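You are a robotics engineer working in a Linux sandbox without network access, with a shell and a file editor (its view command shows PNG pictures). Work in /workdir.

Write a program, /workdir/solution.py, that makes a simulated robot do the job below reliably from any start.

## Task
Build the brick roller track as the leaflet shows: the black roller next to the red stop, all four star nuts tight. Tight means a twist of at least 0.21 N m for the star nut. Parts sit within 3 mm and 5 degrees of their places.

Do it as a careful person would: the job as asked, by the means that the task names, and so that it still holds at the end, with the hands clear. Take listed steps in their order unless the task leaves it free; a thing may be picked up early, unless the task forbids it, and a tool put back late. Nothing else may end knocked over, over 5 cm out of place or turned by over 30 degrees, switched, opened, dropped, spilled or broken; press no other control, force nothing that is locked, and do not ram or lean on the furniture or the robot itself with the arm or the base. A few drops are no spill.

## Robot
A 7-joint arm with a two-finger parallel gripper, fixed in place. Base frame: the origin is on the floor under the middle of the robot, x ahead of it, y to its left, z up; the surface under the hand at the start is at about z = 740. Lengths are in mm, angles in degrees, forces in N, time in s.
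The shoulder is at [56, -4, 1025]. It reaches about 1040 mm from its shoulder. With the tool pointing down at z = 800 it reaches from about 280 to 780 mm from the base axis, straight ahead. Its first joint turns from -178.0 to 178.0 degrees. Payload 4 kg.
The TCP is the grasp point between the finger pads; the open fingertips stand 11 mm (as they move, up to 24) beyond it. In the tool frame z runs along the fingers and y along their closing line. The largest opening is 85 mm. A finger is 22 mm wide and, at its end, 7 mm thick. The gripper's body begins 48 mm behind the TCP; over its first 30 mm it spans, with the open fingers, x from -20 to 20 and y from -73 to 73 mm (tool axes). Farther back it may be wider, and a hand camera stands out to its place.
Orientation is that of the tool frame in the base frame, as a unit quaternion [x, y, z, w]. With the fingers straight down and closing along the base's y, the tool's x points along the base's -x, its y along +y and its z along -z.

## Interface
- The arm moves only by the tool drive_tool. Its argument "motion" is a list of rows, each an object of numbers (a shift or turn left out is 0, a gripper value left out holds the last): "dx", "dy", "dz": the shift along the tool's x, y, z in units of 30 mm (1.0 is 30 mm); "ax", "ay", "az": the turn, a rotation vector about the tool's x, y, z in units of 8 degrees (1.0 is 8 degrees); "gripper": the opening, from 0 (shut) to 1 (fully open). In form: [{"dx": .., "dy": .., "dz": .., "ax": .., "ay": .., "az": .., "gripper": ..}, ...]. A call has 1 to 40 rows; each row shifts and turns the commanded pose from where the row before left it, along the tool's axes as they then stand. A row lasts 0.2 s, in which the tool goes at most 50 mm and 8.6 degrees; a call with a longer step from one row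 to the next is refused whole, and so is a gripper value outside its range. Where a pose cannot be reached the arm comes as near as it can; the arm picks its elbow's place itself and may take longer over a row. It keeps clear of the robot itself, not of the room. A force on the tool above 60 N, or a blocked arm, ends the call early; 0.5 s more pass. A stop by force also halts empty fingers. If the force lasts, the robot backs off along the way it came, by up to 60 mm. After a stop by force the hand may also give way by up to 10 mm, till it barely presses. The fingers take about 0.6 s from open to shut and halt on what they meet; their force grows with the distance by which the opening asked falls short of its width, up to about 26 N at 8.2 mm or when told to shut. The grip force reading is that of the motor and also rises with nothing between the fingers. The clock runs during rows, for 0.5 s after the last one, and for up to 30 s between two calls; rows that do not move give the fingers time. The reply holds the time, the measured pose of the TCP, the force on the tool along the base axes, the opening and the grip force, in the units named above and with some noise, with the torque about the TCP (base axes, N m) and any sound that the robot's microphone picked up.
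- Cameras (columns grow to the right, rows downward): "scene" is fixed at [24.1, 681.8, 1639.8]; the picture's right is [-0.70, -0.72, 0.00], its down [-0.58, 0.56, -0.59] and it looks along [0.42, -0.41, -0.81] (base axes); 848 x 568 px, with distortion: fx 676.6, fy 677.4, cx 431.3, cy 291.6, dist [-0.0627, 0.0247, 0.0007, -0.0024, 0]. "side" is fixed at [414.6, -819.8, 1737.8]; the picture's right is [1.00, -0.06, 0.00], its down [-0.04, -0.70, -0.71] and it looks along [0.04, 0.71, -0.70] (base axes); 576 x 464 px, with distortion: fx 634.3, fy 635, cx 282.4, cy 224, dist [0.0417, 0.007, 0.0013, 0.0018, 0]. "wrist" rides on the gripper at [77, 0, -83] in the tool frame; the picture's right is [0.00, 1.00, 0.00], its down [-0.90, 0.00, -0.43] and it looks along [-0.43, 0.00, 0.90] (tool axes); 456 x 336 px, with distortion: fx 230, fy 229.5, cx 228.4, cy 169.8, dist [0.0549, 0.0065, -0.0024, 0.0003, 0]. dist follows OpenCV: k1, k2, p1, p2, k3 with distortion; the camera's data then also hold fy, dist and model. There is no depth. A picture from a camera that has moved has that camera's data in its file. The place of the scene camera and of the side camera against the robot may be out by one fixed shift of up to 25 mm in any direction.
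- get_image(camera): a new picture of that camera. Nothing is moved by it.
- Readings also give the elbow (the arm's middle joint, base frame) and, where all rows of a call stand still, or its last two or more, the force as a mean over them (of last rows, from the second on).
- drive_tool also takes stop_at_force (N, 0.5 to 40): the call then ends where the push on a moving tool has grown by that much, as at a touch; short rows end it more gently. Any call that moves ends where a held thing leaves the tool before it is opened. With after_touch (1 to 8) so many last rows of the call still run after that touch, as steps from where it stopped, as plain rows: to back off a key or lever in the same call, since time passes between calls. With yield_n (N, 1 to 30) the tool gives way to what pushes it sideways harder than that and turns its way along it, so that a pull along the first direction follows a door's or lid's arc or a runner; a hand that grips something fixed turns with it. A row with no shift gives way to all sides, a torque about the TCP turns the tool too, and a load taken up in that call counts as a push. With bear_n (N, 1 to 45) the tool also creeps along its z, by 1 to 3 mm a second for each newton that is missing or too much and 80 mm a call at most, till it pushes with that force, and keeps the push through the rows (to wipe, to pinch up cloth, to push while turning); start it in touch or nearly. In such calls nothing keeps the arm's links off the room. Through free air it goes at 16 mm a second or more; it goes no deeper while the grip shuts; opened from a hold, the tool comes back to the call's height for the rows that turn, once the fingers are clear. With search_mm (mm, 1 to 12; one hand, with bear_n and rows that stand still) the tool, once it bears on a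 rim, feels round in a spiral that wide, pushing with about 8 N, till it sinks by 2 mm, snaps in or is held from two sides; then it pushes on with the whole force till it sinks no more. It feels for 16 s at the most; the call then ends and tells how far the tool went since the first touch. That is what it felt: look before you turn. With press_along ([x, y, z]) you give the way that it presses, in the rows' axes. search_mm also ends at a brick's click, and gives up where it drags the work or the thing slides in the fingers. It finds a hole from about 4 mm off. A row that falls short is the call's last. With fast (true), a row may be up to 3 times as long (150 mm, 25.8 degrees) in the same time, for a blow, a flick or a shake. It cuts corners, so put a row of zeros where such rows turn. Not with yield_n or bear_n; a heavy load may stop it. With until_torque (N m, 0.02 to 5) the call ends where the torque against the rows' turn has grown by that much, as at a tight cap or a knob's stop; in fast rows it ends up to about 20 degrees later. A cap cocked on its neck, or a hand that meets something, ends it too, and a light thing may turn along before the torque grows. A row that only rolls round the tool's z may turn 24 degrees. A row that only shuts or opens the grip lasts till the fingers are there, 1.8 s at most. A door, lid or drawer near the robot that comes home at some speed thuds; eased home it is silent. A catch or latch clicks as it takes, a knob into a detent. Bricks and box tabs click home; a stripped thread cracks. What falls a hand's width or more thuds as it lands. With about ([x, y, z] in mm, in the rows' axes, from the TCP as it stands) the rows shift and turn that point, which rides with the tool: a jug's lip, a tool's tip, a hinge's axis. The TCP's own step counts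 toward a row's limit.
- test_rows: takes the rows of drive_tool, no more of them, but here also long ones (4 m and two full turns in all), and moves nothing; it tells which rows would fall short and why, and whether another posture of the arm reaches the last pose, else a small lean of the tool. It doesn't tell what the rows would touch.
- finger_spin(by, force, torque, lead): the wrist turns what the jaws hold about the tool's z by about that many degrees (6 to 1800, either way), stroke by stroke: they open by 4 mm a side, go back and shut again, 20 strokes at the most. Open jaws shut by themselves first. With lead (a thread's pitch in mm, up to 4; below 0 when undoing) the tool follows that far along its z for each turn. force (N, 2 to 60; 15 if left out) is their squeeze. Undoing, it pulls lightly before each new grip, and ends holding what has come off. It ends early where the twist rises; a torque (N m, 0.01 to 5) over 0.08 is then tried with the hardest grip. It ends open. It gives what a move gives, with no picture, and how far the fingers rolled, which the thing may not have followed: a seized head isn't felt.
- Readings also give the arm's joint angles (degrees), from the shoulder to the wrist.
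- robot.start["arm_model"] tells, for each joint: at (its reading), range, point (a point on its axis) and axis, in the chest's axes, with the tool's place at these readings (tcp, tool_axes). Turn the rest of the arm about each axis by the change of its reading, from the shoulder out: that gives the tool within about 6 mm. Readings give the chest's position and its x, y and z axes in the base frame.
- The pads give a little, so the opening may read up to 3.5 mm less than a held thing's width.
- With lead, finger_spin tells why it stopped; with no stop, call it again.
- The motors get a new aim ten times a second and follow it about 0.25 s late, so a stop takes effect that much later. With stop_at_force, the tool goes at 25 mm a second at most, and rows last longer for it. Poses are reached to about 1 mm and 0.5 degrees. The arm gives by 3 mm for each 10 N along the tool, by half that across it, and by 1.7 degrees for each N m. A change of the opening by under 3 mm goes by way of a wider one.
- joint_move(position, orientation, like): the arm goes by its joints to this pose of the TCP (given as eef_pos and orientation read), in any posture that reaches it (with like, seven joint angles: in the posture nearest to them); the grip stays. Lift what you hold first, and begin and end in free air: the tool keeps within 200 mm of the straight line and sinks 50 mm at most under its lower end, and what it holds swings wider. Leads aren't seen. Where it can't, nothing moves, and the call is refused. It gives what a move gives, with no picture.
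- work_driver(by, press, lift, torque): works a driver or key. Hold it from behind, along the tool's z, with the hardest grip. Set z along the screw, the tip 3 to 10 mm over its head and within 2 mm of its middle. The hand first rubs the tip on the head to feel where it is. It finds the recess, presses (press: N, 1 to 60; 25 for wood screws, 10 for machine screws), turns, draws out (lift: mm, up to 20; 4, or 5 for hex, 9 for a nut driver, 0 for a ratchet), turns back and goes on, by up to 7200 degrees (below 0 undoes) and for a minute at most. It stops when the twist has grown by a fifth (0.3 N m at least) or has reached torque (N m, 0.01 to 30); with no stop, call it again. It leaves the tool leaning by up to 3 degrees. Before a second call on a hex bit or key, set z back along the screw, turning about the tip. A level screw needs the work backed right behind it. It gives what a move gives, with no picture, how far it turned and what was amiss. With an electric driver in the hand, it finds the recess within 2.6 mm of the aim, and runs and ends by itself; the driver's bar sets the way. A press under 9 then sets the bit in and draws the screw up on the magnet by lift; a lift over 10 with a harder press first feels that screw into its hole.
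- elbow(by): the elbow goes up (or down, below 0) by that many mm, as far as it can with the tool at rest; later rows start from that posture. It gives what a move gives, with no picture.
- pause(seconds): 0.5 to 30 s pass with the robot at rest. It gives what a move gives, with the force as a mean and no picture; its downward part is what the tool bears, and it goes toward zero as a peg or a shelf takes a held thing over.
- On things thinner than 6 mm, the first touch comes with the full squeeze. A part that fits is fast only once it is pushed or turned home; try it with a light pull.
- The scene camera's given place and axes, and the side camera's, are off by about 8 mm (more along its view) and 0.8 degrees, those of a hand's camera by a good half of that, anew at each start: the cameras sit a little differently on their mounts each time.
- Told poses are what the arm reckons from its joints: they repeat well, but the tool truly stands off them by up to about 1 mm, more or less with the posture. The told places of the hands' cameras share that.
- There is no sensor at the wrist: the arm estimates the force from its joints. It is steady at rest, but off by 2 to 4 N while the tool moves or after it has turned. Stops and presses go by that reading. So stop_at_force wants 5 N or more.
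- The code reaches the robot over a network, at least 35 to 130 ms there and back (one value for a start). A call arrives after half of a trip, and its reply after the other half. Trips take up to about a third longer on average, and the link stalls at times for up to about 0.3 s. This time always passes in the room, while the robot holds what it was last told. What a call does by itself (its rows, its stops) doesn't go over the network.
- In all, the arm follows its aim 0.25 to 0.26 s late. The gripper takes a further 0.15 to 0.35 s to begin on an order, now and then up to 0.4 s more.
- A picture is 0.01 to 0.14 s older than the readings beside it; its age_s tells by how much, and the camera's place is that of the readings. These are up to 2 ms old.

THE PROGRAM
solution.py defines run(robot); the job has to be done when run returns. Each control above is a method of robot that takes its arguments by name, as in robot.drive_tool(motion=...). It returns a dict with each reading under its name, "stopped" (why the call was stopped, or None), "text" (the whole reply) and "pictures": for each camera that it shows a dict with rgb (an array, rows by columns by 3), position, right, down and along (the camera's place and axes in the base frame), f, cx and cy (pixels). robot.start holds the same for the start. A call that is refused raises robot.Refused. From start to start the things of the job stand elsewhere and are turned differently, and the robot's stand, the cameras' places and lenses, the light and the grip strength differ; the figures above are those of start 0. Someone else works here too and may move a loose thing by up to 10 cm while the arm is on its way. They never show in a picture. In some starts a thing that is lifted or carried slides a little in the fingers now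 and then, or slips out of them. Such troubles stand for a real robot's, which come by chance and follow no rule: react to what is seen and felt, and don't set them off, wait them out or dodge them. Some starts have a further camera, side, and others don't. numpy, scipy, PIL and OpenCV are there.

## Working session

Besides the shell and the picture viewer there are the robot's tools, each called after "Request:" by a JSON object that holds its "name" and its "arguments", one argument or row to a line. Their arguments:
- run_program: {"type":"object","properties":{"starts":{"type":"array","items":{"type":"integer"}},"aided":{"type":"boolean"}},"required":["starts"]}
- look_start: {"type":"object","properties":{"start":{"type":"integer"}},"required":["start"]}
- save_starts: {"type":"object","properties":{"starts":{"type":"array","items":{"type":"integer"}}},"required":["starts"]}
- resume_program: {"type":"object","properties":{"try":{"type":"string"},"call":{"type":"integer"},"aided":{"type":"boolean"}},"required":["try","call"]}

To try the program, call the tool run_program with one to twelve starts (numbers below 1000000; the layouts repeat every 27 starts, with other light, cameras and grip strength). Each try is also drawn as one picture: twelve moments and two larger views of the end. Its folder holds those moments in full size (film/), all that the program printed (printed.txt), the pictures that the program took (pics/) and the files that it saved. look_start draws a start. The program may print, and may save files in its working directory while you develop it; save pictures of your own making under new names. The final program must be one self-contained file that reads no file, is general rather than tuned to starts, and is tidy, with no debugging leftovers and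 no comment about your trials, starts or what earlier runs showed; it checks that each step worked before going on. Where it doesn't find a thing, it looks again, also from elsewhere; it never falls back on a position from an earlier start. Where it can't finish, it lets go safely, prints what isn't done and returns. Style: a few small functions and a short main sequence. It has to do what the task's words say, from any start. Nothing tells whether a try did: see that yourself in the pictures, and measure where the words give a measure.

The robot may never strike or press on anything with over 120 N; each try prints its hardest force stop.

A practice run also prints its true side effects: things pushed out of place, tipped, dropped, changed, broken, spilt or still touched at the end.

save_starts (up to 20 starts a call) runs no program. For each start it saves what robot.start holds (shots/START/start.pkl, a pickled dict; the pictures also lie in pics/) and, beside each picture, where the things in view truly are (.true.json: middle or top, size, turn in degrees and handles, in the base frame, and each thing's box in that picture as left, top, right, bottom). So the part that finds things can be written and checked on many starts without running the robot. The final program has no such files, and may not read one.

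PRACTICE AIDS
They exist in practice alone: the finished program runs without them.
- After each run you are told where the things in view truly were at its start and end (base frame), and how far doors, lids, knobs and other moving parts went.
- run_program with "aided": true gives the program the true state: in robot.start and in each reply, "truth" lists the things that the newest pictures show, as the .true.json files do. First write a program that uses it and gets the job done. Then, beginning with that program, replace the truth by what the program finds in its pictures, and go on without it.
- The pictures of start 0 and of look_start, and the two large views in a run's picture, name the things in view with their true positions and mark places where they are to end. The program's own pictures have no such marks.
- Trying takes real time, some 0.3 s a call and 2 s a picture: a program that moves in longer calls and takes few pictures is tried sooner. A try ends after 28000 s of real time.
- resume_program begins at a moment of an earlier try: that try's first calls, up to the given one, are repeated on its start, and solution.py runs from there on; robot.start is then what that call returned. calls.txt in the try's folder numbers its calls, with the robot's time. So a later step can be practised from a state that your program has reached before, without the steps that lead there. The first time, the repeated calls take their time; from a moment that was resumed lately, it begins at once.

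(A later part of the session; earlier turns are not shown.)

```bash
cd /workdir; wc -l src/*.py; cat src/p1_geometry.py src/p2_vision.py
```

```text
  256 src/p1_geometry.py
  238 src/p2_vision.py
  117 src/p3_arm.py
  173 src/p4_plan.py
  273 src/p5_work.py
   64 src/p6_nuts.py
   62 src/p7_main.py
 1183 total
"""Builds the brick roller track with the wrist camera alone.

Poses are 4 x 4 matrices in the base frame, in mm and degrees. A part's frame lies in its
middle, with x along its length and z up as it sits in the finished track.
"""
from collections import namedtuple
from dataclasses import dataclass
from functools import lru_cache
from itertools import islice, product

import cv2
import numpy as np
from numpy.linalg import inv, norm
from scipy.spatial.transform import Rotation

TABLE = 740.0


class Trouble(Exception):
    """A step did not work."""


# ------------------------------------------------------------------ poses and solids

def frame(at=(0, 0, 0), turn=(0, 0, 0)):
    pose = np.eye(4)
    pose[:3, :3] = Rotation.from_rotvec(turn, degrees=True).as_matrix()
    pose[:3, 3] = at
    return pose


def twist(pose):
    """The shift and the rotation vector of a pose, as six numbers."""
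    return np.r_[pose[:3, 3], Rotation.from_matrix(pose[:3, :3]).as_rotvec(degrees=True)]


def apply(pose, points):
    return np.asarray(points, float) @ pose[:3, :3].T + pose[:3, 3]


def raised(pose, height):
    return frame((0, 0, height)) @ pose


def apart(a, b):
    return norm(a[:3, 3] - b[:3, 3])


def unit(vectors):
    return vectors / (norm(vectors, axis=-1, keepdims=True) + 1e-9)


def polar(radius, angle):
    return np.stack([radius * np.cos(np.radians(angle)), radius * np.sin(np.radians(angle))], -1)


Solid = namedtuple("Solid", "pose half radius")  # a box whose edges along z may be rounded


def box(at, size, radius=0, turn=(0, 0, 0)):
    return Solid(frame(at, turn), np.array(size) / 2, radius)


def moved(pose, solids):
    return [s._replace(pose=pose @ s.pose) for s in solids]


def corners(solid):
    return apply(solid.pose, np.array(list(product((-1, 1), repeat=3))) * solid.half)


def distance(solid, points):
    """How far the points are outside the solid; below zero inside it."""
    q = np.abs((points - solid.pose[:3, 3]) @ solid.pose[:3, :3]) - solid.half
    u, v = q[..., 0] + solid.radius, q[..., 1] + solid.radius
    flat = np.hypot(np.maximum(u, 0), np.maximum(v, 0)) + np.minimum(np.maximum(u, v), 0)
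    return np.maximum(flat - solid.radius, q[..., 2])


def skin(solids, step):
    """Points spread over the surfaces of the solids."""
    cloud = []
    for s in solids:
        axes = [np.linspace(-h, h, int(2 * h / step) + 2) for h in s.half]
        p = np.stack(np.meshgrid(*axes), -1).reshape(-1, 3)
        p = p[(np.abs(p) > s.half - 1e-6).any(1)]
        core = np.clip(p[:, :2], s.radius - s.half[:2], s.half[:2] - s.radius)
        out = p[:, :2] - core
        p[:, :2] = core + unit(out) * np.minimum(norm(out, axis=1, keepdims=True), s.radius)
        cloud.append(apply(s.pose, p))
    return np.vstack(cloud)


def clearance(solids, points):
    """The least distance of the points from the solids, up to 30 mm."""
    low, high = points.min(0) - 30, points.max(0) + 30
    least = 30.0
    for s in solids:
        span = np.abs(s.pose[:3, :3]) @ s.half
        if (s.pose[:3, 3] + span > low).all() and (s.pose[:3, 3] - span < high).all():
            least = min(least, distance(s, points).min())
    return least


def in_sight(eye, points, solids):
    """Which of the points no solid hides from the eye."""
    seen = np.ones(len(points), bool)
    points = points + 3 * unit(eye - points)
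    for s in solids:
        near, far = ((p - s.pose[:3, 3]) @ s.pose[:3, :3] for p in (points, eye))
        cuts = [(side * (s.half + 1) - near) / (far - near + 1e-9) for side in (1, -1)]
        seen &= np.maximum(np.minimum(*cuts).max(1), 0) > np.minimum(np.maximum(*cuts).min(1), 1)
    return seen


# ------------------------------------------------------------------ the parts

def prism_edges(polygon, height, pose=np.eye(4), step=5):
    """Points on a prism's edges, each with the edge's direction and its two faces' normals."""
    a = np.c_[polygon, np.zeros(len(polygon))]
    along = np.roll(a, -1, 0) - a
    up = np.array([0, 0, 1.0])
    out = unit(np.cross(along, up))
    edges = []
    for i in range(len(a)):
        for k in shares(norm(along[i]), step):
            edges += [(a[i] + k * along[i] + side * height / 2 * up, unit(along[i]), out[i], side * up)
                      for side in (1, -1)]
        edges += [(a[i] + (k - 0.5) * height * up, up, out[i], out[i - 1]) for k in shares(height, step)]
    edges = np.array(edges) @ pose[:3, :3].T
    edges[:, 0] += pose[:3, 3]
    return edges


def shares(length, step):
    count = max(1, round(length / step))
    return (np.arange(count) + 0.5) / count


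def ring_edges(centres, radius, light_inside=False):
    """Points on circles that lie in level faces, with direction, bright side and face normal."""
    edges = []
    for centre, angle in product(centres, range(0, 360, 15)):
        out = np.r_[polar(1, angle), 0]
        edges.append((centre + radius * out, np.cross((0, 0, 1), out),
                      -out if light_inside else out, (0, 0, np.sign(centre[2]))))
    return np.array(edges).reshape(-1, 4, 3)


def rectangle(length, width):
    return np.array([(1, -1), (1, 1), (-1, 1), (-1, -1)]) * (length / 2, width / 2)


def circle(radius):
    return polar(radius, np.arange(0, 360, 15))


def hole_pair(offset, height, radius):
    return ring_edges(list(product((offset, -offset), (0,), (height / 2, -height / 2))), radius)


@dataclass(eq=False)
class Kind:
    name: str
    count: int
    size: tuple
    colour: str
    outline: np.ndarray
    marks: np.ndarray  # edges between light and dark: holes, and the mouths of slots
    solids: list


def plain_kind(name, count, size, colour, marks):
    return Kind(name, count, size, colour, prism_edges(rectangle(*size[:2]), size[2]), marks,
                [box((0, 0, 0), size)])


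SLOTS = (104, 52, 0, -52, -104)
STUDS = [(135, -62), (-135, 62), (-135, -62), (135, 62)]
STUD_TOP = 99
PIN_LINE = 142
NO_MARKS = ring_edges([], 0)

BED = plain_kind("track bed", 1, (330, 150, 8), "grey", NO_MARKS)
BED.solids += [box((x, y, STUD_TOP / 2), (8, 8, STUD_TOP), 4) for x, y in STUDS]
BED.solids += [box((PIN_LINE, y, 12), (6, 6, 24), 3) for y in (26, -26)]
KEEPER = plain_kind("keeper bar", 2, (300, 16, 10), "grey", hole_pair(135, 10, 4.5))
RAIL = plain_kind("guide rail", 2, (300, 18, 14), "yellow", hole_pair(135, 14, 4.5))
STOP = plain_kind("end stop", 1, (84, 16, 70), "red", hole_pair(26, 70, 3.5))
PLATE = plain_kind("side plate", 2, (300, 16, 40), "blue", hole_pair(135, 40, 4.5))
NOTCH = [(6.5, 20), (4.5, 16), (4.5, 6), (-4.5, 6), (-4.5, 16), (-6.5, 20)]
PLATE.outline = prism_edges([(150, -20), (150, 20), *[(s + x, z) for s in SLOTS for x, z in NOTCH],
                             (-150, 20), (-150, -20)], 16, frame(turn=(90, 0, 0)))
PLATE.outline = PLATE.outline[(np.abs(PLATE.outline[:, 0, 1]) > 7.9) | (np.abs(PLATE.outline[:, 0, 0]) > 140)]
PLATE.marks = np.vstack([PLATE.marks, [((s + 6.5 * side, y, 20), (0, 1, 0), (side, 0, 0), (-0.9 * side, 0, 0.4))
                                       for s, side, y in product(SLOTS, (1, -1), range(-5, 6, 2))]])
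ROLLER = Kind("roller", 5, (100, 32, 32), "grey", prism_edges(circle(16), 100, frame(turn=(0, 90, 0))),
              NO_MARKS, [box((0, 0, 0), (32, 32, 100), 16, (0, 90, 0)),
                         box((0, 0, 0), (8, 8, 134), 4, (0, 90, 0))])
FACES = [(0, 0, 10), (0, 0, -10)]
SPACER = Kind("spacer", 4, (18, 18, 20), "white", prism_edges(circle(9), 20),
              np.vstack([ring_edges(FACES, 4.4), ring_edges(FACES, 9, True)]),
              [box((0, 0, 0), (18, 18, 20), 9)])
LOBES = np.arange(0, 360, 10)
NUT = Kind("star nut", 4, (32, 32, 19), "grey",
           prism_edges(polar(14.1 + 1.6 * np.cos(np.radians(6 * LOBES)), LOBES), 9, frame((0, 0, 5))),
           ring_edges([(0, 0, 9.5)], 4.7), [box((0, 0, 5), (32, 32, 9), 16), box((0, 0, 0), (16, 16, 19), 8)])
KINDS = (PLATE, RAIL, STOP, KEEPER, ROLLER, SPACER, NUT)


@dataclass(eq=False)
class Thing:
    kind: Kind
    pose: np.ndarray
    black: bool = False

    @property
    def solids(self):
        return moved(self.pose, self.kind.solids)


def solids_of(things):
    return [solid for thing in things for solid in thing.solids]


def shift(things, motion):
    for thing in things:
        thing.pose = motion @ thing.pose


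# ------------------------------------------------------------------ the hand's shape

OPEN = 85
BODY = [box((0, 0, -101), (80, 80, 78), 40), box((0, 0, -250), (94, 94, 220), 47),
        box((65, 0, -165), (42, 92, 42)), box((85, 0, -96), (40, 30, 40)), box((-47, 0, -102), (26, 36, 36))]


def fingertip(opening):
    """How far the fingertips stand beyond the TCP."""
    return np.sqrt(57 ** 2 - (opening / 2 - 6) ** 2) - 33


def fingers(opening):
    tip, gap = fingertip(opening), opening / 2
    links = 62 + opening / 7
    spans = [(11, gap, gap + 8, tip - 15, tip), (11, gap, gap + 14, tip - 38, tip - 15),
             (14, gap, gap + 32, tip - 58, tip - 38), (20, gap, (gap + 36 + links) / 2, -50, tip - 58),
             (20, 0, links, -95, -50)]
    return [box((0, side * (y0 + y1) / 2, (z0 + z1) / 2), (2 * x, y1 - y0, z1 - z0))
            for (x, y0, y1, z0, z1), side in product(spans, (1, -1))]


@lru_cache(None)
def hand_points(opening):
    return np.vstack([skin(fingers(opening), 5), skin(BODY, 12)])


# ------------------------------------------------------------------ pictures

def log_colour(rgb):
    """The logarithms of red to green and of blue to green."""
    log = np.log(rgb.astype(np.float32) + 6)
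    return log[..., ::2] - log[..., 1:2]


def ramp(values, low, high):
    return np.clip((values - low) / (high - low), 0, 1).astype(np.float32)


def tool_pose(reading):
    return frame(reading["eef_pos"], Rotation.from_quat(reading["orientation"]).as_rotvec(degrees=True))


class Camera:
    """What is known of the wrist camera: its seat on the hand and the wood's colour in it."""

    def __init__(self, start):
        picture = start["pictures"]["wrist"]
        axes = Rotation.from_matrix(np.transpose([picture[k] for k in ("right", "down", "along")]))
        self.mount = inv(tool_pose(start)) @ frame(picture["position"], axes.as_rotvec(degrees=True))
        self.wood = None

    def learn_wood(self, views):
        """Takes the wood's colour from the warmer half of what lies on the table's level ahead."""
        ahead = np.dstack([*np.meshgrid(np.linspace(480, 780, 40), np.linspace(-250, 650, 90)), np.full((90, 40), TABLE)])
        colours = np.vstack([sample(log_colour(v.rgb), v.pixels(ahead))[sample(v.clear, v.pixels(ahead)) > 0.9]
                             for v in views])
        warmth = colours[:, 0] - colours[:, 1]
        self.wood = np.median(colours[warmth > np.percentile(warmth, 40)], 0)


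class View:
    """A wrist picture with the hand's pose."""

    def __init__(self, camera, picture, hand, opening):
        self.camera, self.picture, self.rgb, self.hand = camera, picture, picture["rgb"], hand
        self.maps = {}
        self.clear = np.pad(np.ones(np.subtract(self.rgb.shape[:2], 6), np.float32), 3)  # where no finger is
        for solid in moved(hand, fingers(opening)):
            outline = self.pixels(corners(solid._replace(half=solid.half + 2)))
            cv2.fillConvexPoly(self.clear, cv2.convexHull(outline.round().astype(np.int32)), 0)

    @property
    def pose(self):
        return self.hand @ self.camera.mount

    def pixels(self, points):
        q, lens = apply(inv(self.pose), points), self.picture
        x, y = (np.clip(q[..., i] / np.maximum(q[..., 2], 1), -3, 3) for i in (0, 1))
        k1, k2, p1, p2, _ = lens["dist"]
        r2 = x * x + y * y
        scale = 1 + k1 * r2 + k2 * r2 * r2
        return np.stack([lens["f"] * (x * scale + 2 * p1 * x * y + p2 * (r2 + 2 * x * x)) + lens["cx"],
                         lens["fy"] * (y * scale + 2 * p2 * x * y + p1 * (r2 + 2 * y * y)) + lens["cy"]], -1)

    def colour(self, name):
        """How much each pixel is of that colour, from 0 to 1; "light" is plain brightness."""
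        if not self.maps:
            tint = log_colour(self.rgb) - self.camera.wood
            wooden = tint[norm(tint, axis=-1) < 0.1]
            red, blue = np.moveaxis(tint - (np.median(wooden, 0) if len(wooden) > 5000 else 0), -1, 0)
            cool = 3 * blue - 1.9 * red
            green = np.ascontiguousarray(self.rgb[..., 1])
            light = np.float32((green + 6.0) / (cv2.medianBlur(green, 71) + 6.0))
            grey = np.minimum(ramp(cool, 0.1, 0.85), ramp(cool, 1.8, 1.25))
            self.maps = dict(blue=ramp(cool, 1.0, 2.0), yellow=ramp(cool, -0.4, -1.4), red=ramp(red, 0.12, 0.42),
                             grey=grey, white=ramp(light, 0.9, 1.6) * ramp(grey, 0, 0.4),
                             wood=ramp(np.hypot(red, blue), 0.16, 0.06), light=light)
        return self.maps[name]


def sample(image, pixels):
    pixels = pixels.astype(np.float32)
    return cv2.remap(image, pixels[..., 0], pixels[..., 1], cv2.INTER_LINEAR)


# ------------------------------------------------------------------ fitting a part to pictures

def edges_in_sight(view, thing, others):
    """Of the outline and of the marks: the points, their directions and the way their map falls, and that map."""
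    eye = apply(inv(thing.pose), view.pose[:3, 3])
    others = moved(inv(thing.pose), others)
    points, along, first, second = thing.kind.outline.transpose(1, 0, 2)
    rim = ((eye - points) * first).sum(1) * ((eye - points) * second).sum(1) < 0
    yield np.stack([points, along, first + second])[:, rim & in_sight(eye, points, others)], thing.kind.colour
    points, along, bright, face = thing.kind.marks.transpose(1, 0, 2)
    facing = (unit(eye - points) * face).sum(1) > 0.35
    yield np.stack([points, along, -bright])[:, facing & in_sight(eye, points, others)], "light"


def find_edges(view, pose, edges, colour, reach):
    """Rows of: model point, pixels per mm across the edge, offset of the edge seen, on the outline."""
    points = apply(pose, edges[0])
    pixels = view.pixels(points)
    slope = np.stack([view.pixels(points + step) - pixels for step in np.eye(3) / 10], -1) * 10
    tangent, outward = (np.einsum("nij,nj->ni", slope, v @ pose[:3, :3].T) for v in edges[1:])
    across = unit(tangent[:, ::-1] * (1, -1))
    across *= np.sign((across * outward).sum(1, keepdims=True))
    steps = np.arange(-reach - 1.5, reach + 1.6, 0.5)
    line = pixels[:, None] + steps[:, None] * across[:, None]
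    profile = sum(sample(view.colour(colour), line + k * unit(tangent)[:, None]) for k in (-1, 0, 1)) / 3
    fall = np.maximum(profile[:, :-4] - profile[:, 4:], 0)
    steps = steps[2:-2]
    peak = steps[np.argmax(fall * np.exp(-0.5 * (steps / reach) ** 2), 1)]
    weight = fall ** 2 * (np.abs(steps - peak[:, None]) < 1.6)
    offset = (weight * steps).sum(1) / (weight.sum(1) + 1e-9)
    offset[(weight.max(1) < 0.15 ** 2) | (np.abs(peak) > reach)] = np.nan
    seen = sample(view.clear, line)[:, len(steps) // 2 - 1:len(steps) // 2 + 6].min(1) > 0.9
    return np.c_[points, np.einsum("ni,nij->nj", across, slope), offset, np.full(len(points), colour != "light")][seen]


def motion_slopes(edges, pivot):
    """How the edges' pixels move with small shifts and turns about the pivot's axes."""
    slope, arm = edges[:, 3:6] @ pivot[:3, :3], apply(inv(pivot), edges[:, :3])
    return np.c_[slope, np.radians(np.cross(arm, slope))]


LEVEL = (20, 20, 0, 0, 0, 10)
FREE = (20, 20, 20, 20, 20, 20)


def fit(views, thing, slack=LEVEL, reaches=(6, 4, 3, 2, 2), others=(), pivot=None, calibrate=False):
    """Moves the thing, as far as its slack about the pivot lets it, onto its edges in the views.

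    With calibrate the camera's seat is corrected too. Returns the share of edges that agree.
    """
    groups = [(view, *group) for view in views for group in edges_in_sight(view, thing, others) if group[0].size]
    pivot = frame(thing.pose[:3, 3]) if pivot is None else pivot
    slack = np.r_[slack, np.array([5, 5, 5, 1, 1, 1]) * calibrate, 0.5]
    total = np.zeros(13)
    for reach in reaches:
        rows = [np.zeros((0, 14))]
        for view, edges, colour in groups:
            found = find_edges(view, thing.pose, edges, colour, reach)
            rows.append(np.c_[motion_slopes(found, pivot), -motion_slopes(found, view.pose), found[:, [7, 6]]])
        rows = np.vstack(rows)
        hit = ~np.isnan(rows[:, 13])
        if hit.sum() < 10:
            return 0.0
        slopes, offsets, step = rows[hit, :13] * slack, rows[hit, 13], np.zeros(13)
        for tolerance in np.geomspace(reach, reach / 4, 8):
            weighted = slopes.T / (1 + ((offsets - slopes @ step) / tolerance) ** 2) ** 2
            step = np.linalg.solve(weighted @ slopes + np.eye(13), weighted @ offsets - total)
        total[:12] += step[:12]
        change = step * slack
        thing.pose = pivot @ frame(change[:3], change[3:6]) @ inv(pivot) @ thing.pose
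        pivot = pivot @ frame(change[:3])
        views[0].camera.mount = views[0].camera.mount @ frame(change[6:9], change[9:12])
    return float((np.abs(offsets - slopes @ step) < 1).sum() / len(hit))


def fit_nut(views, nut, slack=LEVEL):
    """Fits a star nut whose turn is not known."""
    tries = [Thing(NUT, nut.pose @ frame(turn=(0, 0, yaw))) for yaw in (0, 15, 30, 45)]
    scores = [fit(views, thing, slack, (5, 4, 3, 2, 2)) for thing in tries]
    nut.pose = tries[np.argmax(scores)].pose
    return max(scores)


# ------------------------------------------------------------------ searching the table

CELL = 2.0
GRID = np.stack(np.meshgrid(np.arange(150, 1150, CELL), np.arange(-700, 1100, CELL), indexing="ij"), -1)


def mosaic(views, colour, height):
    """A top-down map of a colour at this height above the table."""
    points = np.dstack([GRID, np.full(GRID.shape[:2], TABLE + height)])
    total, weights = 0, 1e-6
    for view in views:
        pixels = view.pixels(points)
        weight = sample(view.clear, pixels) * unit(view.pose[:3, 3] - points)[..., 2] ** 8
        total, weights = total + weight * sample(view.colour(colour), pixels), weights + weight
    return (total / weights).astype(np.float32)


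def template(length, width, yaw):
    """Plus over a part's footprint and minus over a band around it."""
    reach = int(np.hypot(length, width) / 2 / CELL) + 8
    cells = np.arange(-reach, reach + 1) * CELL
    points = np.stack(np.meshgrid(cells, cells, [0], indexing="ij"), -1)[:, :, 0]
    outside = distance(box((0, 0, 0), (length, width, 999), width / 2 * (length < 40), (0, 0, yaw)), points)
    inner, band = outside < -1, (outside > 4) & (outside < 13)
    return (inner / inner.sum() - band / band.sum()).astype(np.float32)


def candidates(views, kind, allowed=True):
    """Poses on the table where the views show something like this kind, the likeliest first."""
    length, width, height = kind.size
    image = mosaic(views, kind.colour, height - 3 if kind in (SPACER, NUT) else height / 2 + 3 * (kind is ROLLER))
    yaws = np.arange(0, 180, 450 / length) if length > 40 else [0]
    score, turn = np.full(image.shape, -1, np.float32), np.zeros(image.shape)
    for yaw in yaws:
        response = cv2.filter2D(image, -1, template(length, width, yaw))
        turn[response > score] = yaw
        score = np.maximum(score, response)
    score *= allowed
    for _ in range(40):
        cell = np.unravel_index(score.argmax(), score.shape)
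        if score[cell] < 0.25:
            return
        pose = frame((*GRID[cell], TABLE + height / 2), (0, 0, turn[cell]))
        yield float(score[cell]), Thing(kind, pose)
        around = Solid(pose, np.array([length * 0.6 + 8, width * 0.6 + 8, 999]), 0)
        score[distance(around, np.dstack([GRID, GRID[..., 0] * 0 + TABLE])) < 0] = -1


def run_of(flags, start):
    """The first and last index of the run of true flags around the start, bridging small gaps."""
    flags = cv2.morphologyEx(flags.astype(np.uint8)[None], cv2.MORPH_CLOSE, np.ones((1, 15)))[0]
    gaps = np.r_[-1, np.flatnonzero(flags == 0), len(flags)]
    return gaps[gaps < start].max() + 1, gaps[gaps > start].min() - 1


def find_room(views, bed):
    """The table's top, and as solids the wall behind it and the leaflet that stands behind the bed."""
    wood = mosaic(views, "wood", 0)
    xs, ys = GRID[:, 0, 0], GRID[0, :, 1]
    x, y = bed.pose[:2, 3]
    row, column = np.searchsorted(xs, x), np.searchsorted(ys, y)
    beside = (np.abs(ys - y) > 300) & (np.abs(ys - y) < 520)
    front, back = xs[list(run_of(np.percentile(wood[:, beside], 65, axis=1) > 0.5, row))]
    share = np.percentile(wood[(xs > front + 10) & (xs < back - 10)], 75, axis=0)
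    right, left = ys[list(run_of((share > 0.5) | (np.abs(ys - y) < 400), column))]
    rear = corners(bed.solids[0])[:, 0].max()
    behind = np.median(wood[:, np.abs(ys - y) < 120], 1)
    foot = xs[(xs > rear + 4) & (behind < 0.4)].min()
    paper = wood[np.searchsorted(xs, foot + 8)] < 0.4
    first, last = ys[list(run_of(paper & (np.abs(ys - y) < 400), column))]
    leaflet = frame((foot, (first + last) / 2, TABLE), (0, 16, 0))
    top = box(((front + back) / 2, (right + left) / 2, TABLE - 25), (back - front, left - right, 50))
    wall = box((back + 50, y, 1300), (100, 3000, 1200))
    return top, [wall, *moved(leaflet, [box((15, 0, 150), (30, last - first, 310))])]
```

```bash
cd /workdir; cat src/p3_arm.py src/p4_plan.py
```

```text
# ------------------------------------------------------------------ the arm

SHOULDER = np.array([60.0, 0, 1025])
UPPER_ARM, FOREARM, HAND_LENGTH = 421, 314, 309.5
UP = np.array([0, 0, 1.0])


def hand_at(at, yaw, tilt=0):
    """Fingers down; at yaw 0 the camera is on the -x side, and a positive tilt raises it."""
    return frame(at, (0, 0, yaw)) @ frame(turn=(0, 180 + tilt, 0))


def bearing(point):
    return np.degrees(np.arctan2(point[1] - SHOULDER[1], point[0] - SHOULDER[0]))


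def wrist_of(hand):
    return hand[:3, 3] - HAND_LENGTH * hand[:3, 2]


def heading(hand):
    """The yaw of the closing line, counted so that turning to it never crosses the wrist's stop."""
    outward = bearing(wrist_of(hand))
    return outward + (np.degrees(np.arctan2(-hand[0, 1], hand[1, 1])) - outward) % 360 - 360


def in_reach(hand, margin=0):
    """Whether the arm gets there with its elbow up and its wrist joints in range."""
    line = wrist_of(hand) - SHOULDER
    span = norm(line)
    if not 290 + margin < span < 729 - margin or norm(line[:2]) < 150:
        return False
    line /= span
    along = (span ** 2 + UPPER_ARM ** 2 - FOREARM ** 2) / (2 * span)
    forearm = unit((span - along) * line - np.sqrt(UPPER_ARM ** 2 - along ** 2) * unit(UP - line[2] * line))
    bend = np.degrees(np.arccos(forearm @ hand[:3, 2]))
    roll = heading(hand) + 180 - bearing(wrist_of(hand))
    return bend < 114 - margin and abs(roll) < 165 - 2 * margin


def path(start, goal, step=45, long_way=False):
    """Poses a row apart along the straight line; long_way turns the way the wrist's stop allows."""
    spin = heading(goal) - heading(start) if long_way else 0
    rest = twist(inv(frame(turn=(0, 0, spin)) @ start) @ goal)[3:]
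    count = int(max(apart(start, goal) / step, (abs(spin) + norm(rest)) / 8)) + 1
    poses = []
    for k in np.arange(1, count + 1) / count:
        poses.append(frame(turn=(0, 0, spin * k)) @ start @ frame(turn=rest * k))
        poses[-1][:3, 3] = start[:3, 3] * (1 - k) + goal[:3, 3] * k
    return poses


class Arm:
    """Moves by poses in the base frame. The aim is the pose last commanded; a load pushes the tool off it."""

    def __init__(self, robot):
        self.robot, self.reading = robot, robot.start
        self.camera = Camera(robot.start)
        self.aim = self.pose
        self.load = self.hold = None  # the thing in the hand, and its pose in the tool's frame

    @property
    def pose(self):
        return tool_pose(self.reading)

    @property
    def width(self):
        return self.reading["width"]

    def follow(self, moves, opening=None, rest=0, **options):
        """Drives through poses and openings of the fingers; false where a stop that was asked for ended it."""
        rows = []
        for move in moves:
            if np.isscalar(move):
                rows.append({"gripper": min(move / OPEN, 1.0)})
            else:
                step = twist(inv(self.aim) @ move) / (30, 30, 30, 8, 8, 8)
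                rows.append(dict(zip(("dx", "dy", "dz", "ax", "ay", "az"), step.tolist())))
                self.aim = move
        rows += [{"dx": 0.0} for _ in range(rest)]
        if opening is not None:
            rows[0]["gripper"] = min(opening / OPEN, 1.0)
        for first in range(0, len(rows), 40):
            self.reading = self.robot.drive_tool(motion=rows[first:first + 40], **options)
            if self.reading["stopped"]:
                self.aim = self.pose
                if not options or "left the tool" in self.reading["stopped"]:
                    raise Trouble(self.reading["stopped"])
                return False
        return True

    def go(self, goal, step=45, **options):
        return self.follow(path(self.aim, goal, step), **options)

    def rise(self, height, step=45, **options):
        return self.go(raised(self.aim, height), step, **options)

    def correct(self, goal, step=45, **options):
        """Moves by as much as the tool is measured to be off the goal."""
        self.aim = self.pose
        return self.go(goal, step, rest=2, **options)

    def grip(self, opening):
        self.follow([opening])

    def look(self):
        picture = self.robot.get_image(camera="wrist")["pictures"]["wrist"]
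        return View(self.camera, picture, self.pose, min(self.width, OPEN))

    def raise_elbow(self, goal):
        """Goes to the goal by the joints, into the posture with the elbow up."""
        outward = bearing(wrist_of(goal))
        self.reading = self.robot.joint_move(
            position=goal[:3, 3].tolist(), orientation=Rotation.from_matrix(goal[:3, :3]).as_quat().tolist(),
            like=[float(a) for a in (outward, 15, 0, 90, 0, 70, heading(goal) + 180 - outward)])
        self.aim = self.pose

# ------------------------------------------------------------------ the bench and ways across it

class Bench:
    """All that is known to stand on the table."""

    def __init__(self, bed, top, room):
        self.bed, self.top, self.room = bed, top, room
        self.loose, self.seated = [], []

    @property
    def track(self):
        return [self.bed, *self.seated]

    def parts(self, without=None):
        return solids_of(thing for thing in self.track + self.loose if thing is not without)

    def obstacles(self, without=None):
        return [self.top, *self.room, *self.parts(without)]


def hand_clearance(hand, opening, solids):
    return clearance(solids, apply(hand, hand_points(round(opening))))


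def drawn_in(hand, radius, always=False):
    """The pose moved level till the wrist is no farther than this from the shoulder, or always just so far."""
    out = (wrist_of(hand) - SHOULDER) * (1, 1, 0)
    return frame(unit(out) * radius - out) @ hand if always or norm(out) > radius else hand


def route(start, goal, solids, points):
    """A way up, across and down on which these points of hand and load stay clear, over the studs if it can."""
    room = min(12, *(clearance(solids, apply(pose, points)) - 1 for pose in (start, goal)))
    for level, radius in product((860, 900, 950, 1010, 1060, 825, 790, 0), (None, 380, 560)):
        first, last = (raised(pose, max(0, level - apply(pose, points)[:, 2].min())) for pose in (start, goal))
        stops = [first, last]
        if radius:
            inner = path(drawn_in(first, radius), drawn_in(last, radius), long_way=True)
            stops[1:1] = drawn_in(first, radius), drawn_in(inner[len(inner) // 2], radius, always=True), inner[-1]
        across = [pose for a, b in zip(stops, stops[1:]) for pose in path(a, b, long_way=True)]
        if all(in_reach(pose) for pose in across) and all(
                clearance(solids, apply(pose, points)) > room
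                for a, b in zip([first, *across], across) for pose in path(a, b, 20)):
            poses = path(start, first) + across + path(last, goal)
            return [b for a, b in zip([start, *poses], poses) if not np.allclose(a, b)] or [goal]
    return None


def travel(arm, bench, goal, opening=None):
    """Takes the hand and its load to the goal by a clear way."""
    points = hand_points(round(min(OPEN, max(arm.width, opening or 0))))
    if arm.load:
        points = np.vstack([points, apply(arm.hold, skin(arm.load.kind.solids, 8))])
    poses = route(arm.aim, goal, bench.obstacles(arm.load), points)
    if poses is None:
        raise Trouble("no clear way for the hand")
    arm.follow(poses, opening, rest=2)


# ------------------------------------------------------------------ choosing a grasp

Grasp = namedtuple("Grasp", "cost hand width swing")  # the hand's pose in the part's frame
QUARTER_TURNS = Rotation.create_group("O").as_matrix()
PLAY = 12  # how much wider than a part the fingers open


def turned(rotation):
    pose = np.eye(4)
    pose[:3, :3] = rotation
    return pose


def grip_frames(thing, up):
    """Frames in the part with z toward "up" and y along a possible closing line, with its size in them."""
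    kind = thing.kind
    if kind in (SPACER, NUT) and abs(up[2]) > 0.7:
        flip = frame(turn=(0 if up[2] > 0 else 180, 0, 0))
        return [(flip @ frame(turn=(0, 0, yaw)), kind.size) for yaw in range(0, 360, 15)]
    best = max(rotation[:, 2] @ up for rotation in QUARTER_TURNS)
    frames = [(turned(r), np.abs(r.T @ kind.size)) for r in QUARTER_TURNS if r[:, 2] @ up > best - 1e-6]
    return [(pose, size) for pose, size in frames if size[1] < OPEN - PLAY]


def grasps(thing, up, tilts, swings=(0,)):
    """Grasps from the side "up", with the pads low on the part; a swing is a turn that closing gives it."""
    found = []
    for (pose, (length, width, height)), tilt in product(grip_frames(thing, up), tilts):
        sin, cos = np.sin(np.radians(tilt)), np.cos(np.radians(tilt))
        deepest = 15 if thing.kind is NUT else min(height - 2, 24)
        for shift, depth in product((0, 8, -8, 16, -16, 24) if length > 40 else (0, 4), (deepest, deepest - 4)):
            centre = (-shift, 0, height / 2 - depth + 10 * cos + 11 * sin)
            hand = pose @ hand_at(centre, 0, tilt) @ frame((0, 0, 10 - fingertip(width)))
            x, _, z = apply(inv(hand) @ pose, (15 - length / 2, 0, height / 2))
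            blind = x - 77 > 0.12 * (z + 83)  # the camera would not see the far hole
            cost = (abs(tilt - 10) / 2 + abs(shift) * (0.7 if length > 40 else 8) - 3 * depth
                    + blind * (5 if thing.kind is PLATE else 40))
            found += [Grasp(cost + 3 * abs(swing), hand, width, swing) for swing in swings if depth > 6]
    return sorted(found, key=lambda grasp: grasp.cost)


def hand_for(thing, grasp):
    """The hand's pose and opening for taking the thing where it lies."""
    swung = frame(turn=(0, 0, grasp.swing)) @ thing.pose
    swung[:3, 3] = thing.pose[:3, 3]
    return swung @ grasp.hand, grasp.width + PLAY + abs(grasp.swing)


def hand_fits(hand, opening, solids, lift, room):
    """Whether the hand can come straight down to this pose from that height."""
    return (hand[2, 2] < -0.4 and in_reach(hand, 4) and in_reach(raised(hand, lift), 2)
            and all(hand_clearance(raised(hand, h), opening, solids) > room for h in (0, 12, lift / 2, lift)))


def plan(bench, thing, options, goals, lift):
    """The best of these grasps with which the thing can be taken and put at one of the goals, and that goal."""
    others = bench.obstacles(thing)
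    for room, grasp in product((1.5, 0.2), options):
        hand, opening = hand_for(thing, grasp)
        if hand_fits(hand, opening, others + thing.solids * (not grasp.swing), LOOK, room):
            for goal in goals:
                if hand_fits(goal @ grasp.hand, grasp.width + 8, others, lift, room):
                    return grasp, goal
    return None


def alike(kind, pose):
    """The poses in which a part of this kind sits just as in the given one."""
    spins = range(0, 360, 20 if kind in (SPACER, NUT) else 180)
    rolls = (0, 10, -10, 20, -20, 30, -30) if kind is ROLLER else (0,) if kind in (PLATE, NUT) else (0, 180)
    return [pose @ frame(turn=(0, 0, spin)) @ frame(turn=(roll, 0, 0)) for roll in rolls for spin in spins]


def upright_grasps(thing, swings=(0,)):
    """The grasps with which the thing can be set down the right way up."""
    flipped = thing.pose[2, 2] < -0.5 and thing.kind not in (PLATE, NUT)
    return grasps(thing, -UP if flipped else UP, range(0, 66, 5), swings)


def free_places(bench, thing, ups):
    """Poses for the thing on the bare table, with one of these of its axes up; near and roomy ones first."""
    others, points = bench.room + bench.parts(thing), skin(thing.kind.solids, 20)
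    found = []
    for up, radius, angle, yaw in product(ups, range(360, 700, 60), range(-65, 76, 10), range(15, 360, 30)):
        lie = turned(next(r for r in QUARTER_TURNS if r[2] @ up > 0.9))
        at = (*(SHOULDER[:2] + polar(radius, angle)), TABLE + np.abs(up) @ thing.kind.size / 2)
        pose = frame(at, (0, 0, angle + yaw)) @ lie
        placed = apply(pose, points)
        if (np.abs(placed - bench.top.pose[:3, 3]) < bench.top.half - 25)[:, :2].all():
            room = clearance(others, placed)
            if room > 12:
                found.append((abs(radius - 520) / 10 - room, pose))
    return [pose for _, pose in sorted(found, key=lambda entry: entry[0])]


def better_place(bench, thing):
    """A grasp and a place on the table from where the thing is easier to take.

    A part that lies on its side or upside down is stood on its end, from where it can be taken upright.
    """
    up, onward = thing.pose[2, :3], upright_grasps(thing)
    if abs(up[1]) > 0.7 or up[2] < -0.7 and thing.kind in (PLATE, NUT):
        options, ups = grasps(thing, up, (45, 50, 40, 55, 35)), [np.array([side, 0, 0]) for side in (1, -1)]
    else:
        options, ups = upright_grasps(thing, (0, 8, -8, 16, -16, 24, -24)), [-UP if up[2] < -0.5 else UP]
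        onward = onward[:12]
    others = bench.obstacles(thing)
    places = (pose for pose in free_places(bench, thing, ups) if any(
        hand_fits(pose @ g.hand, g.width + PLAY, others + moved(pose, thing.kind.solids), LOOK, 1.5) for g in onward))
    found = plan(bench, thing, options, list(islice(places, 60)), 30)
    if not found:
        raise Trouble(f"the {thing.kind.name} cannot be taken where it lies")
    return found
```

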